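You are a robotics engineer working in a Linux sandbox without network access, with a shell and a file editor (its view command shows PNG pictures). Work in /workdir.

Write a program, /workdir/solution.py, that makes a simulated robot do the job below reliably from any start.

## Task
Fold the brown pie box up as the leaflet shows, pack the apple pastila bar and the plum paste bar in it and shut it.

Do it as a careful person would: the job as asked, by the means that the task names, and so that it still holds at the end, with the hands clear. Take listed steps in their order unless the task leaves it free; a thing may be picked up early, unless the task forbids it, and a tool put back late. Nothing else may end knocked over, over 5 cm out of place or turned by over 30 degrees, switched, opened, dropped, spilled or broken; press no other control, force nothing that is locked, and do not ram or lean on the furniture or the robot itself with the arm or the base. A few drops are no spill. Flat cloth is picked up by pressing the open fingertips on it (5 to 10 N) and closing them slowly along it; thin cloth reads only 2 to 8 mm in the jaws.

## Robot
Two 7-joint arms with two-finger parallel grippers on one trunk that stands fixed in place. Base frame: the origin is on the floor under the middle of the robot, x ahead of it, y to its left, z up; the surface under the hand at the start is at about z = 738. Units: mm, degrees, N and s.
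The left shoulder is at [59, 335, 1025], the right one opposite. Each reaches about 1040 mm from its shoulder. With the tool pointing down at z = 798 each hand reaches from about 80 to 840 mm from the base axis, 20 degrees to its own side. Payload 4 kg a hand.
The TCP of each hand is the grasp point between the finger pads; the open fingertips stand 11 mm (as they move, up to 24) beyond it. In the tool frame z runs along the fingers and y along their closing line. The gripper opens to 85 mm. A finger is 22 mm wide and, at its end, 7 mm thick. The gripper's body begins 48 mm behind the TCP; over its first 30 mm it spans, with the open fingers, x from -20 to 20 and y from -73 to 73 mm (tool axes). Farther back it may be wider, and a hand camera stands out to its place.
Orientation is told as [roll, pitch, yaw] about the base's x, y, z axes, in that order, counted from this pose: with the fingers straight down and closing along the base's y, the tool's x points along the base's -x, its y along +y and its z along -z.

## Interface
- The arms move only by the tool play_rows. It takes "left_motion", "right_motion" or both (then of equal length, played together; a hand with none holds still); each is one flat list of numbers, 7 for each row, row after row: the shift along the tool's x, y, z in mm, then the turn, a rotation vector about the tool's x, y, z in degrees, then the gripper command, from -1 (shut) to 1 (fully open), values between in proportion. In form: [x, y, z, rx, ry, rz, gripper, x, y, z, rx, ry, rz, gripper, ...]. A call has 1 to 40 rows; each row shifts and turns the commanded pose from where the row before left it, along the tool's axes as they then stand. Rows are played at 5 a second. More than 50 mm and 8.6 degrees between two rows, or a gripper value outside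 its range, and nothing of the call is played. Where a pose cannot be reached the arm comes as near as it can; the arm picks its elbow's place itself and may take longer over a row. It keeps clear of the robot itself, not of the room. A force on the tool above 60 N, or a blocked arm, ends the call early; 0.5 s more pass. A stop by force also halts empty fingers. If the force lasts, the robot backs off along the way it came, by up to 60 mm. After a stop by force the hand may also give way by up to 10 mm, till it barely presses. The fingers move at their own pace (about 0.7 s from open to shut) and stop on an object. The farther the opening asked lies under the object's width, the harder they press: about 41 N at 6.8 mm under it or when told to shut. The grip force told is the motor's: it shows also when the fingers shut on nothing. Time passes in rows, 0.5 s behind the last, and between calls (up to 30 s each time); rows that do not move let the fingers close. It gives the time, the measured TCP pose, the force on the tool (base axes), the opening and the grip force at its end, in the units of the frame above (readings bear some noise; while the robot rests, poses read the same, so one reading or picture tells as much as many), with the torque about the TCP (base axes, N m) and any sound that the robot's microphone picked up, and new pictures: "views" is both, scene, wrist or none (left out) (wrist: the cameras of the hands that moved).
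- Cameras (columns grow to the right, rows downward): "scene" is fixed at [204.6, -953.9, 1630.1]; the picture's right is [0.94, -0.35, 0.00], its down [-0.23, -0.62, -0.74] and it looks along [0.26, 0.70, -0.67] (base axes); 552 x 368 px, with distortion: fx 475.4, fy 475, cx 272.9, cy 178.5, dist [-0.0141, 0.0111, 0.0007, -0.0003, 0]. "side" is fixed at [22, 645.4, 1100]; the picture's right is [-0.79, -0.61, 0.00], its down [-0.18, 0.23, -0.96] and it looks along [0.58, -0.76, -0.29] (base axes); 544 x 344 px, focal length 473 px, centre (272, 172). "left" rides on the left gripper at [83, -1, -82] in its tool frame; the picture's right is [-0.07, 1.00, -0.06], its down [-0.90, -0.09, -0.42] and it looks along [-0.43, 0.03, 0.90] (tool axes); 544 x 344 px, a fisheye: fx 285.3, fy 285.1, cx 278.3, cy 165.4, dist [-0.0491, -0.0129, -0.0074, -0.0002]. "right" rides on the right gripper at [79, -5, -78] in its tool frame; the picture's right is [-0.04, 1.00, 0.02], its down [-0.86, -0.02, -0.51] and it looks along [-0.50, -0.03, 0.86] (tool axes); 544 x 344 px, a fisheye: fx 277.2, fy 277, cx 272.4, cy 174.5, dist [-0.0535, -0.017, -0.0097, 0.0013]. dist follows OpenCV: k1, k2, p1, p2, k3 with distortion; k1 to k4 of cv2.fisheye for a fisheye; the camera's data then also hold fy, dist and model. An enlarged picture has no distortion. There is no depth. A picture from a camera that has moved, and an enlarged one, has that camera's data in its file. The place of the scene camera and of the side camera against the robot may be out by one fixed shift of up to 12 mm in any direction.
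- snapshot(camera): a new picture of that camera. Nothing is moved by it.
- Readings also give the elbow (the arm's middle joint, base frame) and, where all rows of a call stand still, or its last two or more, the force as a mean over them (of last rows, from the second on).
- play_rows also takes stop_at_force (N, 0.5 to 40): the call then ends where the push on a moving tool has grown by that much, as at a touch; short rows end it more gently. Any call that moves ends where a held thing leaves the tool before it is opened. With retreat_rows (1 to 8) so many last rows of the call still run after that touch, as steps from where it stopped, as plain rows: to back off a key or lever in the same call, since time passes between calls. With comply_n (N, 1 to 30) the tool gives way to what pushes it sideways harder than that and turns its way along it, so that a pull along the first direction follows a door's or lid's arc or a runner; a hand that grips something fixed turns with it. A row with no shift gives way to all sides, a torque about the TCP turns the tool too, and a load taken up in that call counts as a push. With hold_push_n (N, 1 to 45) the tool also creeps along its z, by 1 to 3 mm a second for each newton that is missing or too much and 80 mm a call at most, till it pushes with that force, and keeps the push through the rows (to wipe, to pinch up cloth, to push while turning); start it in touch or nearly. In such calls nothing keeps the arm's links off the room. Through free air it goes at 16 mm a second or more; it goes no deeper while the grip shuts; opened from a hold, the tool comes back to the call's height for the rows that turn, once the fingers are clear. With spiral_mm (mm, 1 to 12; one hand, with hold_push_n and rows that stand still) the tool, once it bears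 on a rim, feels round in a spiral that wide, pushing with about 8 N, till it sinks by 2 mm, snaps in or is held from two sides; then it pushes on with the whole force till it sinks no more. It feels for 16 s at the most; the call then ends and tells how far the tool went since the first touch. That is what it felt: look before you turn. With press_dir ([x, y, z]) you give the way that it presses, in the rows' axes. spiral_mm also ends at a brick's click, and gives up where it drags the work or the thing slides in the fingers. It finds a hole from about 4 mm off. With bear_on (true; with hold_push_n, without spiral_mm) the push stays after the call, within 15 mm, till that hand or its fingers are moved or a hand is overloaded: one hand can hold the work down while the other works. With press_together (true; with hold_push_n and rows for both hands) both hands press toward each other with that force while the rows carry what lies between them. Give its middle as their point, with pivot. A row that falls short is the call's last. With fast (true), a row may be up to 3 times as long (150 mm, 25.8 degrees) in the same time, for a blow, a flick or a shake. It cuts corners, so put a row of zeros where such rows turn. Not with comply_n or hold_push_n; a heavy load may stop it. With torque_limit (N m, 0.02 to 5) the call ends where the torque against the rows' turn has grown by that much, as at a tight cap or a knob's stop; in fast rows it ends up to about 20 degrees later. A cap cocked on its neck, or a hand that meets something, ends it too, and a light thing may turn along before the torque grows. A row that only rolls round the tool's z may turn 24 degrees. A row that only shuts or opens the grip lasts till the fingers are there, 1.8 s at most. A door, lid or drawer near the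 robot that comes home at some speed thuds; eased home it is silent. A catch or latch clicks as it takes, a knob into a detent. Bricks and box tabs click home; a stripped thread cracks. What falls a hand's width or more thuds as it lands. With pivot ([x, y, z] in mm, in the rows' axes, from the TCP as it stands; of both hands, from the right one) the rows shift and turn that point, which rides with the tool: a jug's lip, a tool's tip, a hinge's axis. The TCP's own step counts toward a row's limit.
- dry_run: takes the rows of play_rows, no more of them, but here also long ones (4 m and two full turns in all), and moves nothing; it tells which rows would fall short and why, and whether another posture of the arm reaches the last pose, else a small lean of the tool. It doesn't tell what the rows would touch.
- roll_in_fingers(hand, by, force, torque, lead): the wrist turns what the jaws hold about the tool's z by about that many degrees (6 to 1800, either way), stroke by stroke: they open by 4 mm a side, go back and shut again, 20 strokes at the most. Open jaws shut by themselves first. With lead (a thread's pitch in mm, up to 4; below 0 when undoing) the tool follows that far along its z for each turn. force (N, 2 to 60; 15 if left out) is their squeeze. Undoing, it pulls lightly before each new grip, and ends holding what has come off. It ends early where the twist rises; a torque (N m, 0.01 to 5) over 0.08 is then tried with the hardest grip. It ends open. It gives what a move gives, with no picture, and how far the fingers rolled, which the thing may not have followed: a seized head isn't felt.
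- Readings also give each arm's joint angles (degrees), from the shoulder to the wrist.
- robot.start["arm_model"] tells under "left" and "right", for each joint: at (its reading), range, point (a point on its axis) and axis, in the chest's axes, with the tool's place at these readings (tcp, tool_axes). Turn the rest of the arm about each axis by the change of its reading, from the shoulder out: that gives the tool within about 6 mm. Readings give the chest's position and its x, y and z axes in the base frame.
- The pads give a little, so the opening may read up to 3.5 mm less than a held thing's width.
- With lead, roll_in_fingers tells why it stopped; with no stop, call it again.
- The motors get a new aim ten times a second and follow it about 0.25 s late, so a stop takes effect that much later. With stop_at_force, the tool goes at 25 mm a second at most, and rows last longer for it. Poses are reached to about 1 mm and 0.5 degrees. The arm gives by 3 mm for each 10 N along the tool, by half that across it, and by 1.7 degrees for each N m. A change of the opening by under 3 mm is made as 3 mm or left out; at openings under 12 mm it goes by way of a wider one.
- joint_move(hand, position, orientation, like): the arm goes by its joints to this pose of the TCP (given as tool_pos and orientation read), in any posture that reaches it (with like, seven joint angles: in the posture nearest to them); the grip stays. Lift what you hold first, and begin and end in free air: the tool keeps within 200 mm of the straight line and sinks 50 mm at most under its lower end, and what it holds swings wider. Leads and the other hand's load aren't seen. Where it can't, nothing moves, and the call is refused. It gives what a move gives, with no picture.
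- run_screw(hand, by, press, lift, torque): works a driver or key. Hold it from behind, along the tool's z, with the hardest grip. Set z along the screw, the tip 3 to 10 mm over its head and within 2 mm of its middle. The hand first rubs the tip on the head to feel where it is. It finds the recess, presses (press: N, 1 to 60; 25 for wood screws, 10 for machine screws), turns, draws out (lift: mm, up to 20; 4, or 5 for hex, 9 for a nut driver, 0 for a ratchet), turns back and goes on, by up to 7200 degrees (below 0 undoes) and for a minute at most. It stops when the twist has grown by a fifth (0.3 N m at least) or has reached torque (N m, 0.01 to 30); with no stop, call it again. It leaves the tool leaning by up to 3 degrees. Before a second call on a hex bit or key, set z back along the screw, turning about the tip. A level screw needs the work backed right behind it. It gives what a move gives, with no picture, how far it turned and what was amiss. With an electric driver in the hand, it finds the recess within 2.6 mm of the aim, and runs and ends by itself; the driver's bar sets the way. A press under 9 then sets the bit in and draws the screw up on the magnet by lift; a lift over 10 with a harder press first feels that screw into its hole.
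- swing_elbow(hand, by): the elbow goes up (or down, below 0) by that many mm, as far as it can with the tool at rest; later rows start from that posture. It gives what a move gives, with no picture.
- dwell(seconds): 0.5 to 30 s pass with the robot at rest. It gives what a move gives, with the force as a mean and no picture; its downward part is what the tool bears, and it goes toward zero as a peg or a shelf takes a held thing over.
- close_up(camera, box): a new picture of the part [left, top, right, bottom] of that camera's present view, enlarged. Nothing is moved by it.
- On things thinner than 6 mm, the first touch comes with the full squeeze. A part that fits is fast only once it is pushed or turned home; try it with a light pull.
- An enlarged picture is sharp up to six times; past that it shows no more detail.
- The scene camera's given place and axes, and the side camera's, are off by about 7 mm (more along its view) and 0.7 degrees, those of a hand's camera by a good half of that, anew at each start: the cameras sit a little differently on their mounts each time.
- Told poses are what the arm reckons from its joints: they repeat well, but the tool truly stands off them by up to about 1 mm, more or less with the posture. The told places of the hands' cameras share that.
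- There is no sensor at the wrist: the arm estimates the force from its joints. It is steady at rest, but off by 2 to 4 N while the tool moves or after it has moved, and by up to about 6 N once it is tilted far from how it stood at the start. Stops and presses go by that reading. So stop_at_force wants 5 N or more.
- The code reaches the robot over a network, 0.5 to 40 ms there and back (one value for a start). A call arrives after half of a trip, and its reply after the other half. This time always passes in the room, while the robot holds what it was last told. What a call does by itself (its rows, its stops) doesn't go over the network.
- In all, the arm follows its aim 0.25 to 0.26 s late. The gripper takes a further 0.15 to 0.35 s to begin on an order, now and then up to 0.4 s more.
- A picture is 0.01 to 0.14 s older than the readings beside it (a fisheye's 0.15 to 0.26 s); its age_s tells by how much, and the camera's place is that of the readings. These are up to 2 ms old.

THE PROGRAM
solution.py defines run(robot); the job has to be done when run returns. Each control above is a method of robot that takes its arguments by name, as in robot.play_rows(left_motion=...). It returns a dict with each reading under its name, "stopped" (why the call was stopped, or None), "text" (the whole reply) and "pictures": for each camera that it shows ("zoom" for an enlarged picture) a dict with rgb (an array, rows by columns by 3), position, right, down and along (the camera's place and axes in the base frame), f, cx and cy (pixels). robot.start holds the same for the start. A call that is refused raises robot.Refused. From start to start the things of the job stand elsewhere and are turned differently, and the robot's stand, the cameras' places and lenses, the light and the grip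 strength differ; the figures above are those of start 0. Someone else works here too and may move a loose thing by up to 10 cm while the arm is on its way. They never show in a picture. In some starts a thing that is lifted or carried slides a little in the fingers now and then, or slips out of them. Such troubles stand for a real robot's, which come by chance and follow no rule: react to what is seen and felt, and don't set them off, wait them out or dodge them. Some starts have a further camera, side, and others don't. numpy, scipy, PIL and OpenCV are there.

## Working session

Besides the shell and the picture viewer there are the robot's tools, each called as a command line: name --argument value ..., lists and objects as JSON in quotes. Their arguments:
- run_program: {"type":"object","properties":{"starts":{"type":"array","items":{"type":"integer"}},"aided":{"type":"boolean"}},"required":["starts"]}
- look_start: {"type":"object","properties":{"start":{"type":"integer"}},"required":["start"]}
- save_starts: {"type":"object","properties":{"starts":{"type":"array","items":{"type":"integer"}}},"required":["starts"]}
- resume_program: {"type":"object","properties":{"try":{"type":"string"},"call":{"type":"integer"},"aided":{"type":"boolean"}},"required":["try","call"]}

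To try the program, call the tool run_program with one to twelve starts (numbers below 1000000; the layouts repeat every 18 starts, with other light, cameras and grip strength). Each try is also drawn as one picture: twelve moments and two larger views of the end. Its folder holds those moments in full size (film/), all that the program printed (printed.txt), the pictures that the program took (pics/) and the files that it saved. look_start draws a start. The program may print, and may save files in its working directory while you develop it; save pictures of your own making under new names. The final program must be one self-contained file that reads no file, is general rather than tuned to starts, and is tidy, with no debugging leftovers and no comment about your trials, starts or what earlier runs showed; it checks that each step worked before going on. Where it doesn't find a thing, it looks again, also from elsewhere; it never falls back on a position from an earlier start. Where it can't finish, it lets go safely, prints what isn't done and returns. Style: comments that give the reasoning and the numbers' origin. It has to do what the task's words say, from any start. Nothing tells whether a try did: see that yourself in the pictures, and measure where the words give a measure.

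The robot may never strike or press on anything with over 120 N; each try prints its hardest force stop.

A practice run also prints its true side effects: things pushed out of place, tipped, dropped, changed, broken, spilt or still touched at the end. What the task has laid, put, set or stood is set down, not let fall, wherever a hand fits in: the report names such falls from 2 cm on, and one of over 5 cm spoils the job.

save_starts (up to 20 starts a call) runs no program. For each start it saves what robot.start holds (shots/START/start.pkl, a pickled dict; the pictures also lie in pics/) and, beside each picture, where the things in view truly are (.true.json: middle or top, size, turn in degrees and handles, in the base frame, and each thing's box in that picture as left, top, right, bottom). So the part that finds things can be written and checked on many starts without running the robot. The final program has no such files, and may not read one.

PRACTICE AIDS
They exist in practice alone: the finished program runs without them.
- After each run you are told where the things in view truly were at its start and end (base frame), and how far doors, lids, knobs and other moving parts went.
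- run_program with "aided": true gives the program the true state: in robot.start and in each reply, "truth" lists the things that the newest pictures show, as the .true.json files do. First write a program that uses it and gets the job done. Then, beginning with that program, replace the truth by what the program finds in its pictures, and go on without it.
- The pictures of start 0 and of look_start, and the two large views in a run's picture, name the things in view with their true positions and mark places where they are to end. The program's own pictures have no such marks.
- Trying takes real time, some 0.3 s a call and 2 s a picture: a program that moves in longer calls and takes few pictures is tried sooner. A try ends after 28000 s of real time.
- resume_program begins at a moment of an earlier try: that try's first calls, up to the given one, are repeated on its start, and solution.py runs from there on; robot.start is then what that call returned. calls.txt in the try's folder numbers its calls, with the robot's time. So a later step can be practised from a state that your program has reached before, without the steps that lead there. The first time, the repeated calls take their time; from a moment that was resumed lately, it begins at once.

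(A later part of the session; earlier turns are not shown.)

```bash
cd /workdir && ls && wc -l src/*.py
```

```text
dev
pics
runs
shots
solution.py
src
start0
tmp
  270 src/a_base.py
  453 src/b_vision.py
  834 src/c_job.py
 1557 total
```

```bash
cd /workdir && cat src/a_base.py
```

```text
"""Folds the pie box as its leaflet shows, packs the two bars in it and shuts it.

Positions are given in the box's frame unless said otherwise: the origin lies on the table
under the middle of the box's floor, X runs across the blank away from the robot, Y along it
toward the front wall (the robot's left), and Z up. Units are mm, degrees, N and s.

The card springs back: a crease held at an angle a for a few seconds stays at about
0.64 (a - 11). Whatever has to stand square by itself is therefore folded to 150 or more.
"""
import re

import cv2
import numpy as np
from scipy import ndimage
from scipy.optimize import least_squares
from scipy.spatial.transform import Rotation

HANDS = ("left", "right")
SIGN = {"left": 1, "right": -1}
SHOULDER = {hand: np.array([59.0, 335.0 * SIGN[hand], 1025.0]) for hand in HANDS}
WRIST = 309  # from the TCP back to the wrist's centre, by the arm model
DOWN = np.diag([-1.0, 1.0, -1.0])  # the tool's axes at orientation [0, 0, 0]


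class Unfinished(Exception):
    """A step could not be done; the text says why."""


# ---------------------------------------------------------------------------- geometry

def vec(*values):
    return np.array(values, float)


def sin(degrees):
    return np.sin(np.radians(degrees))


def cos(degrees):
    return np.cos(np.radians(degrees))


def turn(axis, degrees):
    return Rotation.from_rotvec(np.radians(degrees) * np.asarray(axis, float)).as_matrix()


def about_x(degrees):
    return turn((1, 0, 0), degrees)


def about_z(degrees):
    return turn((0, 0, 1), degrees)


def steps(first, last, count):
    """Even steps that leave out the first value and end on the last."""
    return np.linspace(first, last, count + 1)[1:]


def tool(yaw, lean_x=0, lean_y=0):
    """Axes of a tool that points down, its body leaning toward +X and +Y by these angles.

    At yaw 90 and 270 the jaws close along X, with the camera on the -Y and the +Y side;
    at yaw 180 they close along Y, with the camera on the +X side.
    """
    return turn((-lean_y, lean_x, 0), 1) @ about_z(yaw) @ DOWN


def tip_reach(opening):
    """How far the fingertips stand beyond the TCP: they swing on links 57.5 mm long."""
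    return np.sqrt(57.5 ** 2 - (opening / 2 - 5.5) ** 2) - 33


def tip(point, axes, opening, offset=(0, 0)):
    """The waypoint (TCP, axes, opening) that brings a spot of the fingertips to a point.

    The spot lies at `offset` along the tool's x and y from the middle between the tips.
    """
    return vec(*point) - axes @ vec(*offset, tip_reach(opening)), axes, opening


class Frame:
    """A place on the table: an origin in the base frame and a turn about the vertical."""

    def __init__(self, x=0.0, y=0.0, z=0.0, yaw=0.0):
        self.origin, self.yaw, self.axes = vec(x, y, z), float(yaw), about_z(yaw)

    def to_base(self, points):
        return np.asarray(points, float) @ self.axes.T + self.origin

    def from_base(self, points):
        return (np.asarray(points, float) - self.origin) @ self.axes

    def moved(self, x=0.0, y=0.0, yaw=0.0, z=0.0):
        """This frame shifted along its own axes and then turned."""
        return Frame(*self.to_base((x, y, z)), self.yaw + yaw)

    def near(self, other, distance, angle):
        return (np.linalg.norm(self.origin - other.origin) < distance
                and abs(self.yaw - other.yaw) < angle)


# ---------------------------------------------------------------------------- the arms

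class Arms:
    """Plays waypoints given in `frame`, and keeps track of the poses last commanded."""

    def __init__(self, robot):
        self.robot, self.reply, self.frame = robot, robot.start, Frame()
        self.aim = {hand: self._read(hand) for hand in HANDS}
        self.opening = {hand: min(85.0, self.width(hand)) for hand in HANDS}
        self.bearing = set()  # the hands that hold the card down
        self.heard = ""

    def _read(self, hand):
        angles = self.reply[hand + "_orientation"]
        return (vec(*self.reply[hand + "_tool_pos"]),
                Rotation.from_euler("xyz", angles, degrees=True).as_matrix() @ DOWN)

    def _local(self, hand, pose):
        return self.frame.from_base(pose[0]), self.frame.axes.T @ pose[1], self.opening[hand]

    def commanded(self, hand):
        return self._local(hand, self.aim[hand])

    def measured(self, hand):
        return self._local(hand, self._read(hand))

    def shifted(self, hand, shift=(0, 0, 0), opening=None):
        position, axes, now = self.commanded(hand)
        return position + vec(*shift), axes, now if opening is None else opening

    def tip_at(self, hand, offset=(0, 0)):
        position, axes, _ = self.measured(hand)
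        return position + axes @ vec(*offset, tip_reach(self.width(hand)))

    def width(self, hand):
        return self.reply[hand + "_gripper_width"]

    def has_card(self, hand):
        return 1.2 < self.width(hand) < 6  # it is 3 mm thick, and the pads give a little

    def grip(self, hand):
        return self.reply[hand + "_grip_force"]

    def force(self, hand):
        return self.frame.axes.T @ vec(*self.reply[hand + "_force"])

    def play(self, paths, **options):
        """Plays one row for each waypoint; says whether the rows ran to their end."""
        count = max(map(len, paths.values()))
        paths = {hand: path + path[-1:] * (count - len(path)) for hand, path in paths.items()}
        done = 0
        while done < count:
            motions = {}
            for hand, path in paths.items():
                rows = []
                for position, axes, opening in path[done:done + 40]:
                    before, was = self.aim[hand]
                    self.aim[hand] = self.frame.to_base(position), self.frame.axes @ axes
                    self.opening[hand] = opening
                    rotation = Rotation.from_matrix(was.T @ self.aim[hand][1])
                    rows += [*(was.T @ (self.aim[hand][0] - before)),
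                             *rotation.as_rotvec(degrees=True), opening / 42.5 - 1]
                motions[hand + "_motion"] = [float(value) for value in rows]
            self.reply = self.robot.play_rows(**motions, **options)
            text = self.reply["text"]
            self.heard += " ".join(re.findall(r"heard: (.*)", text))
            fell_short = re.search(r".*(out of reach|short by|would meet).*", text)
            if self.reply["stopped"] or fell_short:
                # The robot then commands the poses at which the hands stand.
                self.aim = {hand: self._read(hand) for hand in HANDS}
            if fell_short:
                raise Unfinished("an arm can't take a pose: " + fell_short[0])
            if not self.reply["stopped"]:
                done += 40
            elif "held thing left" in text:
                # Card that slides between the pads sets this off too. The steps judge their
                # grips by the jaws' readings, so the rows go on.
                done += max(1, int(re.search(r"stopped in row (\d+)", text)[1]) - 1)
            else:
                return False
        return True

    def route(self, hand, waypoints, step, twist=8):
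        """Rows along straight lines through the waypoints, `step` mm and `twist` degrees apart."""
        path, (start, was, _) = [], self.commanded(hand)
        for position, axes, opening in waypoints:
            rotation = Rotation.from_matrix(was.T @ axes).as_rotvec(degrees=True)
            count = np.ceil(max(1, np.linalg.norm(position - start) / step,
                                np.linalg.norm(rotation) / twist))
            path += [(start + (position - start) * k, was @ turn(rotation, k), opening)
                     for k in steps(0, 1, int(count))]
            start, was = position, axes
        return path

    def follow(self, paths, **options):
        if not self.play(paths, **options):
            raise Unfinished("a hand was stopped: " + str(self.reply["stopped"]))

    def stroke(self, hand, *waypoints, step=6, rest=0, **options):
        """A move in touch with something, with `rest` still rows at its end."""
        path = self.route(hand, waypoints, step)
        self.follow({hand: path + path[-1:] * rest}, **options)

    def move(self, hand, *waypoints, step=35, **options):
        """A move that ends in free air.

        Where the hand comes to rest is then taken for the commanded pose, which cancels the
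        arm's sag and whatever a press has crept.
        """
        self.stroke(hand, *waypoints, step=step, rest=2, **options)
        self.aim[hand] = self._read(hand)

    def jaws(self, hand, opening):
        """Sets the jaws and gives the width at which they stop."""
        self.follow({hand: [self.shifted(hand, opening=opening)] * 4})
        return self.width(hand)

    def unwind(self, hand, waypoint):
        """Goes by the joints to a posture with the elbow up and the wrist's roll in mid range."""
        position, axes = self.frame.to_base(waypoint[0]), self.frame.axes @ waypoint[1]
        angles = Rotation.from_matrix(axes @ DOWN).as_euler("xyz", degrees=True)
        out = position - SHOULDER[hand]
        bearing = np.degrees(np.arctan2(out[1], out[0]))
        roll = (angles[2] - bearing) % 360 - 180
        like = vec(-SIGN[hand] * bearing, 45, 0, 70, 0, 60, -SIGN[hand] * roll)
        self.reply = self.robot.joint_move(hand=hand, position=position.tolist(),
                                           orientation=angles.tolist(), like=like.tolist())
        self.aim[hand] = self._read(hand)

    def within_reach(self, hand, waypoint):
        """The waypoint, drawn level toward the shoulder till the arm is short of full stretch."""
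        position, axes, opening = waypoint
        out = position - WRIST * axes[:, 2] - self.frame.from_base(SHOULDER[hand])
        spare = np.sqrt(690 ** 2 - out[2] ** 2) / np.hypot(*out[:2])  # the links add up to 735
        return position - vec(*out[:2], 0) * max(0, 1 - spare), axes, opening

    def lower(self, hand, waypoint, force=7):
        """A slow move that ends at a touch; says whether it met nothing."""
        return self.play({hand: self.route(hand, [waypoint], 2)}, stop_at_force=force)

    def feel(self, hand, depth):
        """Lowers the hand till it touches, and gives the height of its fingertips there."""
        if self.lower(hand, self.shifted(hand, (0, 0, -depth))):
            raise Unfinished("the table isn't where the pictures show it")
        # A stop gives way a little, so the tips are laid on again before the height is read.
        self.stroke(hand, self.shifted(hand, (0, 0, -3)), step=1.5, rest=2)
        return self.tip_at(hand)[2]

    def press(self, hand, force, rows, **options):
        """Pushes straight down, giving way sideways so that the bending arm drags nothing."""
        waypoint = self.commanded(hand)
        self.follow({hand: [waypoint] * rows}, hold_push_n=force, comply_n=2,
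                    press_dir=(-waypoint[1][2]).tolist(), **options)

    def hold(self, hand, spot, axes):
        """Pins the card to the table. With 40 N the table's friction bears 12 N sideways."""
        self.move(hand, tip((*spot, 75), axes, 0))
        self.stroke(hand, tip((*spot, 14), axes, 0), tip((*spot, 9), axes, 0), step=25)
        # The arm counts as blocked where its shoulder bears about 30 N m.
        lever = np.linalg.norm((self.aim[hand][0] - SHOULDER[hand])[:2]) / 1000
        self.press(hand, min(40, 25.5 / lever), 16, bear_on=True)
        self.bearing.add(hand)

    def release(self, hand, lift=75):
        """Eases a push off before lifting, so that the card isn't flicked away."""
        self.bearing.discard(hand)
        self.press(hand, 1, 14)
        self.move(hand, self.shifted(hand, (0, 0, 6)), self.shifted(hand, (0, 0, lift)))
```

```bash
cd /workdir && sed -n 1,440p src/c_job.py
```

```text
# ---------------------------------------------------------------------------- the job

EYE = vec(80, 0, -80)  # a hand's camera in its tool frame
PARKED = {"left": (430, 380, 1030), "right": (430, -480, 1030)}  # base frame
# The left hand works far from its shoulder; leaning toward the robot gives it reach.
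UPRIGHT = tool(180, -12)
TILT = 28  # tipping the tray forward by this much makes room for a hand under the lid
TIPPING, LOWERING = np.linspace(0, TILT, 12), np.linspace(TILT, 0, 12)


def backward(angle):
    """The direction of a panel of the back wall's chain that is raised by this angle."""
    return vec(0, -cos(angle), sin(angle))


def forward(angle):
    """The direction of a panel of the front wall's chain that is raised by this angle."""
    return vec(0, cos(angle), sin(angle))


class Job(Arms):
    def __init__(self, robot):
        super().__init__(robot)
        self.mounts = {hand: np.zeros(6) for hand in HANDS}
        self.blank = self.table = self.board = None
        self.carrying = False

    # ------------------------------------------------------------------------ looking

    def view_from(self, hand, *waypoints, **options):
        self.move(hand, *waypoints, views="wrist", **options)
        return View(self.reply["pictures"][hand], hand, self.mounts[hand])

    def look(self, hand, eye, axes):
        """A picture taken with the hand's camera at `eye`; the tool's axes are the base's."""
        axes = self.frame.axes.T @ axes
        waypoint = vec(*eye) - axes @ EYE, axes, self.opening[hand] if self.carrying else 85
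        return self.view_from(hand, self.within_reach(hand, waypoint))

    def look_down(self, hand, eye):
        """The camera squints toward the fingers, so the hand leans back to look at the box."""
        return self.look(hand, eye, self.frame.axes @ tool(180, -18))

    def park(self, hand):
        self.move(hand, (self.frame.from_base(PARKED[hand]), self.frame.axes.T @ tool(180), 85))

    def match(self, view, lines, loose=True):
        """Moves the frame to where a picture shows the box's lines; says whether it shows them.

        A loose box is also sought farther off, since someone may have moved it.
        """
        def refit(frame):
            return [fit([view], lambda: lines, frame, spans=spans)
                    for spans in ((4, 2.5), (12, 6, 3, 2.5))]

        fits = [(share, frame) for frame, _, share in refit(self.frame)
                if share > 0.5 and frame.near(self.frame, 20, 7)]
        if loose and not any(share > 0.75 for share, _ in fits):
            table = self.frame.origin[2]
            plan = Plan(self.frame.origin, (320, 520), table + lines[0][5], 3)
            yaws = self.frame.yaw + np.arange(-44, 45, 2)
            # Other things have straight edges too, so a far match has to be a better one.
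            fits += [(share, frame) for _, (x, y, yaw) in search(view, plan, [lines], yaws, 4)
                     for frame, _, share in refit(Frame(x, y, table, yaw))
                     if share > 0.65 and frame.near(self.frame, 220, 50)]
        if fits:
            self.frame = max(fits, key=lambda result: result[0])[1]
        return bool(fits)

    def locate(self, hand, lines, eye):
        """Finds the box again, looking from up to three places; gives the picture that shows it."""
        for shift in (0, 0, 0), (-40, 30 * SIGN[hand], 80), (40, 0, 140):
            view = self.look_down(hand, vec(*eye) + shift)
            if self.match(view, lines):
                return view
        raise Unfinished("the box can't be found again")

    def locate_lid(self):
        self.locate("right", self.blank.lines("lid"), (10, -self.blank.front - 70, 300))

    def survey(self):
        """Finds the blank, its sizes, the table's height and the room around it."""
        self.unwind("left", (vec(*PARKED["left"]), tool(180), 85))
        self.unwind("right", (vec(440, -300, 1100), tool(180), 85))
        for eye in (550, -220, 1280), (540, -30, 1280), (500, -400, 1280), (640, -200, 1230):
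            views = [self.look("right", eye, tool(180, -24))]
            frame, sizes, share = find_blank(views[0], 738)
            if share > 0.5:
                break
        else:
            raise Unfinished("the flat box can't be found")
        # Pictures with the cameras turned different ways tell how they sit on their mounts.
        self.frame = frame
        views += [self.look("right", (0, -50, 330), tool(270, 0, -15)),
                  self.look("right", (0, 0, 330), tool(100, 0, 15)),
                  self.look("right", (0, -60, 390), frame.axes @ tool(180, -17))]
        self.park("right")
        views += [self.look("left", (0, 120, 330), tool(260)),
                  self.look("left", (0, 60, 300), frame.axes @ tool(180, -20)),
                  self.look("left", (0, 70, 230), tool(110, -8, 22))]
        self.park("left")
        self.move("right", tip((0, 0, 200), tool(180), 0), tip((0, 0, 35), tool(180), 0))
        frame = frame.moved(z=self.feel("right", 60) - 3)
        self.move("right", self.shifted("right", (0, 0, 80)))
        frame, sizes, _ = fit(views[3:4], blank_lines, frame, sizes, (14, 8, 4))
        frame, sizes, share = fit(views, blank_lines, frame, sizes, (14, 10, 6, 4, 2.5, 2.5), True)
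        if share < 0.6:
            raise Unfinished("the pictures of the flat box don't agree")
        self.frame, self.blank = frame, Blank(*sizes)
        self.table = Table(views, frame, self.blank)
        self.board = frame.origin + (30, 370, 0)  # where the search for the bars begins

    # ------------------------------------------------------------------------ the tray

    def place_blank(self):
        """Slides the blank to where both hands can work round it, and pins it there."""
        blank, outer = self.blank, self.blank.side + self.blank.height + 15
        spots = rim_spots(blank.footprint(0), 12, -25)
        # The fingers that lift the walls come down on the table beside them.
        fingers = [(outer, -22, 28, 0), (-outer, -22, 28, 8), (0, blank.front_end + 15, 28, 8)]
        wrists = [("right", blank.side + 55, blank.front + 35, 410), ("right", outer, -22, 433),
                  ("right", -outer, -22, 333), ("left", -70, blank.front, 400),
                  ("left", 20, blank.front_end + 145, 365)]
        goal = self.table.best_place(self.frame, spots + fingers, wrists, (540, -210, -12))
        for slack in 1, 1, 1, 2, 3, 4:
            self.locate("right", blank.lines("front", "sides", "lid"), (10, -60, 340))
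            if self.frame.near(goal, 10 * slack, 3.5 * slack):
                self.park("right")
                if self.pin_with_left((0, blank.front - 33)):
                    return
                self.park("left")
                continue
            self.slide_blank(self.table.way(self.frame, goal, spots))
        raise Unfinished("the flat box can't be slid into reach")

    def slide_blank(self, way):
        """Rubber holds card better than the table does, so two fingers take the blank along."""
        def finger(hand, z):
            """Each hand leans toward its shoulder, and so stands on a corner of its fingertips."""
            y = SIGN[hand] * self.blank.front + (20 if hand == "left" else -130)
            lean = way[len(way) // 2].from_base(SHOULDER[hand])[:2] - (0, y)
            axes = tool(180, *lean * (22 if hand == "left" else 12) / np.linalg.norm(lean))
            return tip((0, y, z + abs(axes[2, :2]) @ (8, 5)), axes, 0)

        for hand in "right", "left":
            self.move(hand, finger(hand, 90), finger(hand, 8))
        # These depths bend each arm as far as about 10 N do.
        pressed = {"left": finger("left", -4), "right": finger("right", -1)}
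        self.follow({hand: self.route(hand, [pressed[hand]], 3)
                     + [self.carried(pressed[hand], frame) for frame in way] for hand in HANDS})
        self.frame = way[-1]
        self.follow({hand: self.route(hand, [finger(hand, 90)], 10) for hand in HANDS})
        self.park("left")

    def carried(self, waypoint, frame):
        """Where a hand that holds the box must go to bring the box to `frame`."""
        position, axes, opening = waypoint
        return (self.frame.from_base(frame.to_base(position)),
                about_z(frame.yaw - self.frame.yaw) @ axes, opening)

    def pin_with_left(self, spot):
        """Pins the card, leaning out of the right hand's way; lets go if it isn't on the spot."""
        self.hold("left", spot, tool(180, 0, 30))
        self.locate_lid()
        if np.linalg.norm(self.tip_at("left")[:2] - spot) < 14 and self.force("left")[2] > 25:
            return True
        self.release("left")
        return False

    def lift_edge(self, hand, crease, outward, length, axes, angle):
        """Starts a flat panel's crease; says whether the panel came along.

        The shut fingers stand on the table and push on the panel's cut edge, toward the crease.
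        Friction then carries the edge up with them as they swing about the crease.
        """
        crease, outward = vec(*crease), vec(*outward)
        back = (0, -7 * np.sign(outward @ axes[:, 1]))

        def at(out, z):
            return tip(crease + outward * out + (0, 0, z), axes, 0, back)

        def reached():
            point = self.tip_at(hand, back) - crease
            return point @ outward, point[2]

        self.move(hand, at(length + 9, 100), at(length + 9, 9))
        self.stroke(hand, at(length + 9, -2), step=3, rest=1)
        table = reached()[1]
        self.stroke(hand, at(length - 8, table - 2), step=3, rest=1)
        radius = reached()[0]
        # The crease resists with up to 7 N and rubber holds 0.7 of the push, so the aim goes
        # deeper into the edge as the crease tightens: the arm's give turns that into 13 N.
        # The swing is slow, since a crease yields with time.
        self.follow({hand: [at(length - np.interp(a, (3, 18), (8, 16)) + radius * (cos(a) - 1),
                               table + radius * sin(a)) for a in np.linspace(0, angle, 80)]})
        held_back = (self.measured(hand)[0] - self.commanded(hand)[0]) @ outward
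        self.move(hand, at(length + 14, table + 22), step=6)
        return held_back > 3

    def fold_side(self, side):
        """Folds a side wall (-1 the near one) right over, so that it springs back to upright."""
        height, axes = self.blank.height, tool(90)
        crease = vec(side * self.blank.side, self.blank.front - 105, 0)

        def at(out, z):
            return tip(crease + (side * out, 0, z), axes, 0, (0, 7 * side))

        def behind(*angles):
            return [at((height - 12) * cos(a) + 1.5 * sin(a),
                       (height - 12) * sin(a) + 1.5 * (1 - cos(a))) for a in angles]

        for _ in range(6):
            lifted = self.lift_edge("right", crease, (side, 0, 0), height, axes, 36)
            self.move("right", at(height + 14, 100))
            self.locate_lid()  # the push shifts the blank by a few millimetres
            if lifted:
                break
        else:
            raise Unfinished("a side wall can't be lifted")
        # The edge now stands clear of the table, and the step on a finger's back takes it higher.
        self.move("right", at(height + 14, 100), at(height + 14, 22))
        self.stroke("right", at(height + 6, 2), at(height - 6, 2),
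                    *[at(height * cos(a) - 5, height * sin(a) - 7) for a in range(10, 61, 5)])
        self.stroke("right", at(height + 9, 20), at(height + 9, 3), at(height - 2, 3),
                    at(0.69 * height, 0.34 * height), at(0.38 * height, 0.59 * height),
                    at(6, height - 16), *behind(*range(100, 151, 10)))
        # From 140 degrees on the ears bear on the table and bend back, which takes force.
        self.follow({"right": behind(154, 158, 162, 165, *[168] * 9)}, hold_push_n=30)
        folded = self.tip_at("right")[2] > 8
        self.move("right", *behind(160, 140, 120, 100, 80), at(25, 100), step=10)
        if not folded:
            raise Unfinished("a side wall slipped from the finger")
        self.locate_lid()

    def fold_ear(self, side, end):
        """Pinches an ear of an upright side wall (end 1 is the front) and turns it inward."""
        height, way = self.blank.height, side * end
        up = vec(side * sin(4), 0, cos(4))
        foot = vec(side * self.blank.side, end * self.blank.ear_crease, 1.5)

        def at(angle, z, opening):
            swing = turn(up, way * angle)
            return tip(foot + up * z + swing @ (0, 40 * end, 0),
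                       swing @ tool(180 - 90 * way, 4 * side), opening)

        low, high = height - 28, height + 30
        # Folding the side wall has left the ear bent outward by 20 to 40 degrees.
        for first in -26, -50, 5:
            self.move("right", at(first, high, 60))
            self.stroke("right", at(first, low, 60), step=15)
            self.follow({"right": [at(first, low, opening) for opening in (40, 24, 12, 0, 0, 0)]})
            if self.has_card("right"):
                break
            self.stroke("right", at(first, low, 30), at(first, high, 30), step=15)
        else:
            raise Unfinished("an ear can't be pinched")
        angles = [*steps(first, 150, 25), *[150] * 26, *steps(150, 90, 8)]
        self.follow({"right": [at(angle, low, 0) for angle in angles]})
        held = self.has_card("right")
        self.jaws("right", 28)
        self.move("right", at(90, high, 28), step=15)
        if not held:
            raise Unfinished("an ear slipped from the fingers")

    def fold_sides(self):
        for side in -1, 1:
            self.fold_side(side)

    def fold_ears(self):
        for side in 1, -1:
            self.fold_ear(side, -1)
        # The front ears swing through the place where the left hand holds the floor.
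        self.release("left")
        for _ in range(3):
            self.locate_lid()
            if self.pin_with_left((20, self.blank.front_end - 20)):
                break
        else:
            raise Unfinished("the box can't be held down")
        for side in -1, 1:
            self.fold_ear(side, 1)

    def raise_front(self):
        """Creases the top of the front wall, and then its foot, while the right hand holds."""
        front, height = self.blank.front, self.blank.height
        self.hold("right", (0, 52 - front), tool(90, 0, -27))
        self.release("left")
        crease, lines = vec(0, front + height + 3.5, 0), self.blank.lines("front")

        def pad(out, z, axes=tool(180, -12, 10), opening=70):
            return tip(crease + (0, out, z), axes, opening, (0, -opening / 2))

        def pinch(angle, opening):
            top = height * forward(angle) + 7 * forward(45 + angle / 2)  # the top is 7 mm wide
            return tip(top + (0, front, 0.62 * height), UPRIGHT, opening)

        for _ in range(4):
            self.match(self.look_down("left", (20, front + height + 20, 230)), lines, loose=False)
            self.lift_edge("left", crease, (0, 1, 0), height + 0.5, UPRIGHT, 45)
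            # The outer finger's pad scoops the inner wall up till it stands between the jaws.
            self.move("left", pad(height + 10, 30))
            self.stroke("left", pad(height + 10, 1.5), step=10)
            self.stroke("left", *[pad((height - 3) * cos(a), 1.5 + (height - 1) * (sin(a) - sin(8)))
                                  for a in range(8, 60, 5)],
                        pad(14, 0.72 * height), pad(4, 0.72 * height), step=5)
            closing = [pad(4, 0.72 * height, UPRIGHT, opening) for opening in range(66, 0, -9)]
            self.stroke("left", *closing, pinch(0, 0), step=20, rest=3)
            if self.has_card("left"):
                break
            self.stroke("left", pinch(0, 40), self.shifted("left", (0, 0, 70), 40), step=15)
        else:
            raise Unfinished("the inner wall can't be lifted and pinched")
        self.stroke("left", *[pinch(angle, 0) for angle in range(5, 61, 5)], rest=20)
        self.stroke("left", *[pinch(angle, 0) for angle in range(55, 34, -5)])
        self.jaws("left", 50)
        self.move("left", self.shifted("left", (0, 10, 55)), step=15)

    def roll_inner_wall(self):
        """Rolls the inner wall over the front ears; ends with all three layers pinched."""
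        height = self.blank.height
        # The hand works toward the near end of the wall, to leave the far end to the other one.
        foot = vec(42 - self.blank.side, self.blank.front, 0)

        def inner_finger(point, lean, opening):
            return tip(foot + point, tool(180, -20, lean), opening, (0, opening / 2))

        def rolled(wall, roll, lean):
            """The inner finger bears on the inner wall; late on, the outer one backs the front."""
            point = ((0, 0, 3.5) + height * forward(wall) + 7 * forward(wall + roll / 2)
                     + (height - 16) * forward(wall + roll) + 1.5 * forward(wall + roll - 90))
            span = (point @ forward(wall + 90) + 2.5) / cos(lean + wall - 90)
            return inner_finger(point, lean, span if roll > 110 else 70)

        self.move("left", inner_finger((0, 1.9 * height, 2.2 * height), 10, 70),
                  inner_finger((0, 1.9 * height, 1.2 * height), 10, 70), step=15)
        self.stroke("left", *[rolled(*state) for state in (
            (45, 35, 10), (70, 50, 15), (78, 80, 25), (80, 105, 25), (82, 120, 22), (85, 135, 14),
            (88, 150, 6), (90, 158, 0))], step=4)
        # The tabs now scrape over the floor. They jam unless the finger pushes close to them
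        # and lifts a little as it does.
        self.stroke("left", *[inner_finger(vec(0, -26, z), 0, 34) for z in (24, height - 41)],
                    step=3, rest=2)
        for opening, rise in (20, 0), (13, 1), (8, 1), (0, 1), (0, 3), (0, 6), (0, 9):
            point = foot + (0, min(2 - opening / 2, -3.5), self.tip_at("left")[2] + rise)
            self.stroke("left", tip(point, tool(180, -20), opening), rest=3)
            if self.width("left") < 11:
                break
        if not 8 < self.width("left") < 11:  # three layers of card
            raise Unfinished("the inner wall doesn't lie against the ears")

    def lock_tabs(self):
        """The left hand keeps the tabs over their slots while the right one presses them home."""
        blank = self.blank
        self.stroke("left", self.measured("left"))
        self.release("right", 90)
        spot, axes = (blank.side - 22, blank.front - 5), tool(90, 8, -30)
        self.move("right", tip((spot[0], spot[1] - 50, blank.height + 45), axes, 0),
                  tip((*spot, blank.height + 12), axes, 0, (7, 0)))
        for force in 34, 45, 45:
            self.jaws("left", 0)
            self.press("right", force, 12)
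            self.jaws("left", 14)  # the pinch may hold the inner wall up by friction
            self.press("right", force, 8)
            self.press("right", 1, 14)
            if self.heard.count("click") >= 2:
                break
        else:
            raise Unfinished("the inner wall's tabs haven't clicked home")
        # From here on the left hand holds the tray, with its tips half way down the wall.
        self.move("left", self.shifted("left", (0, 0, 29 - self.tip_at("left")[2])), step=6)
        self.jaws("left", 0)
        self.move("right", self.shifted("right", (0, 0, 25)), self.shifted("right", (0, -120, 55)))

    # ------------------------------------------------------------------------ the lid

    def lid_point(self, wall, lid, along):
        """A point in the lid's middle plane, with the back wall and the lid folded so far."""
        return (vec(0, -self.blank.front, 1.5) + self.blank.height * backward(wall)
                + along * backward(wall + lid))

    def tipped(self, waypoint, angle):
        """A waypoint that goes with the tray as that tips about its front edge."""
        edge, swing = vec(0, self.blank.front + 1.5, 0), about_x(-angle)
        return edge + swing @ (waypoint[0] - edge), swing @ waypoint[1], waypoint[2]

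    def tip_tray(self, grip, tilts, waypoints=None):
        """The left hand tips the tray, while the right one may keep to waypoints on it."""
        paths = {"left": [self.tipped(grip, tilt) for tilt in tilts]}
        if waypoints:
            paths["right"] = [self.tipped(*pair) for pair in zip(waypoints, tilts)]
        self.follow(paths)

    def wing_grip(self, side, wall, angle, opening, away=0):
        """The jaws astride a wing, coming along its crease from the lid's free end."""
        swing = turn(backward(wall), side * angle)
        crease = self.lid_point(wall, 0, self.blank.lid - 42 + away)
        return tip(crease + (side * self.blank.wing_crease, 0, 0) + swing @ (side * 27, 0, 0),
                   swing @ about_x(90 - wall) @ tool(180), opening)

    def flap_grip(self, wall, angle, opening, away=0):
        point = (self.lid_point(wall, 0, self.blank.lid)
                 + (self.blank.flap - 24 + away) * backward(wall + angle))
        return tip(point, about_x(90 - wall - angle) @ tool(180), opening)

    def lid_push(self, wall, lid, part, into=0, tilt=0):
        """The shut fingers on the lid's outer face, `part` of its length from its crease."""
        angle = wall + lid
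        point = self.lid_point(wall, lid, part * self.blank.lid)
        point += (into - 1.5) * backward(angle + 90)
        point[1] += np.clip(lid / 25, 0, 2)  # keeps the back wall pressed against the ears
        return tip(point, about_x(max(104 - angle, 35 + tilt)) @ tool(270), 0,
                   (11 if angle + tilt < 145 else -11, 0))

    def place_tray(self):
        """Slides the tray, held by its front wall, to where the lid has room."""
        blank, grip = self.blank, self.commanded("left")
        tray, wings = (blank.side + 3, blank.back_end, blank.front + 3), blank.footprint(0)[2]
        spots = rim_spots([tray, wings], 30, 0)
        wrists = [("right", 0, blank.back_end - 230, 400), ("left", -70, blank.front - 110, 400)]
        goal = self.table.best_place(self.frame, spots + [(0, blank.front + 50, 45, 0)], wrists,
                                     (540, -130, -14))
        way = self.table.way(self.frame, goal, spots)
        self.stroke("left", *[self.carried(grip, frame) for frame in way], step=12, rest=2)
        self.frame = goal
        self.locate_lid()

    def crease_lid(self):
        """Creases the back wall, the wings and the flap while the left hand holds the tray."""
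        blank, grip = self.blank, self.commanded("left")
        sag = 34  # where the creased back wall stays under the lid's weight

        def tipped_wing(*state):
            return self.tipped(self.wing_grip(*state), TILT)

        def pinch(place, away, what):
            self.move("right", place(85, away), step=25)
            self.stroke("right", place(85, 0), step=25)
            self.follow({"right": [place(opening, 0) for opening in (60, 30, 0, 0, 0)]})
```

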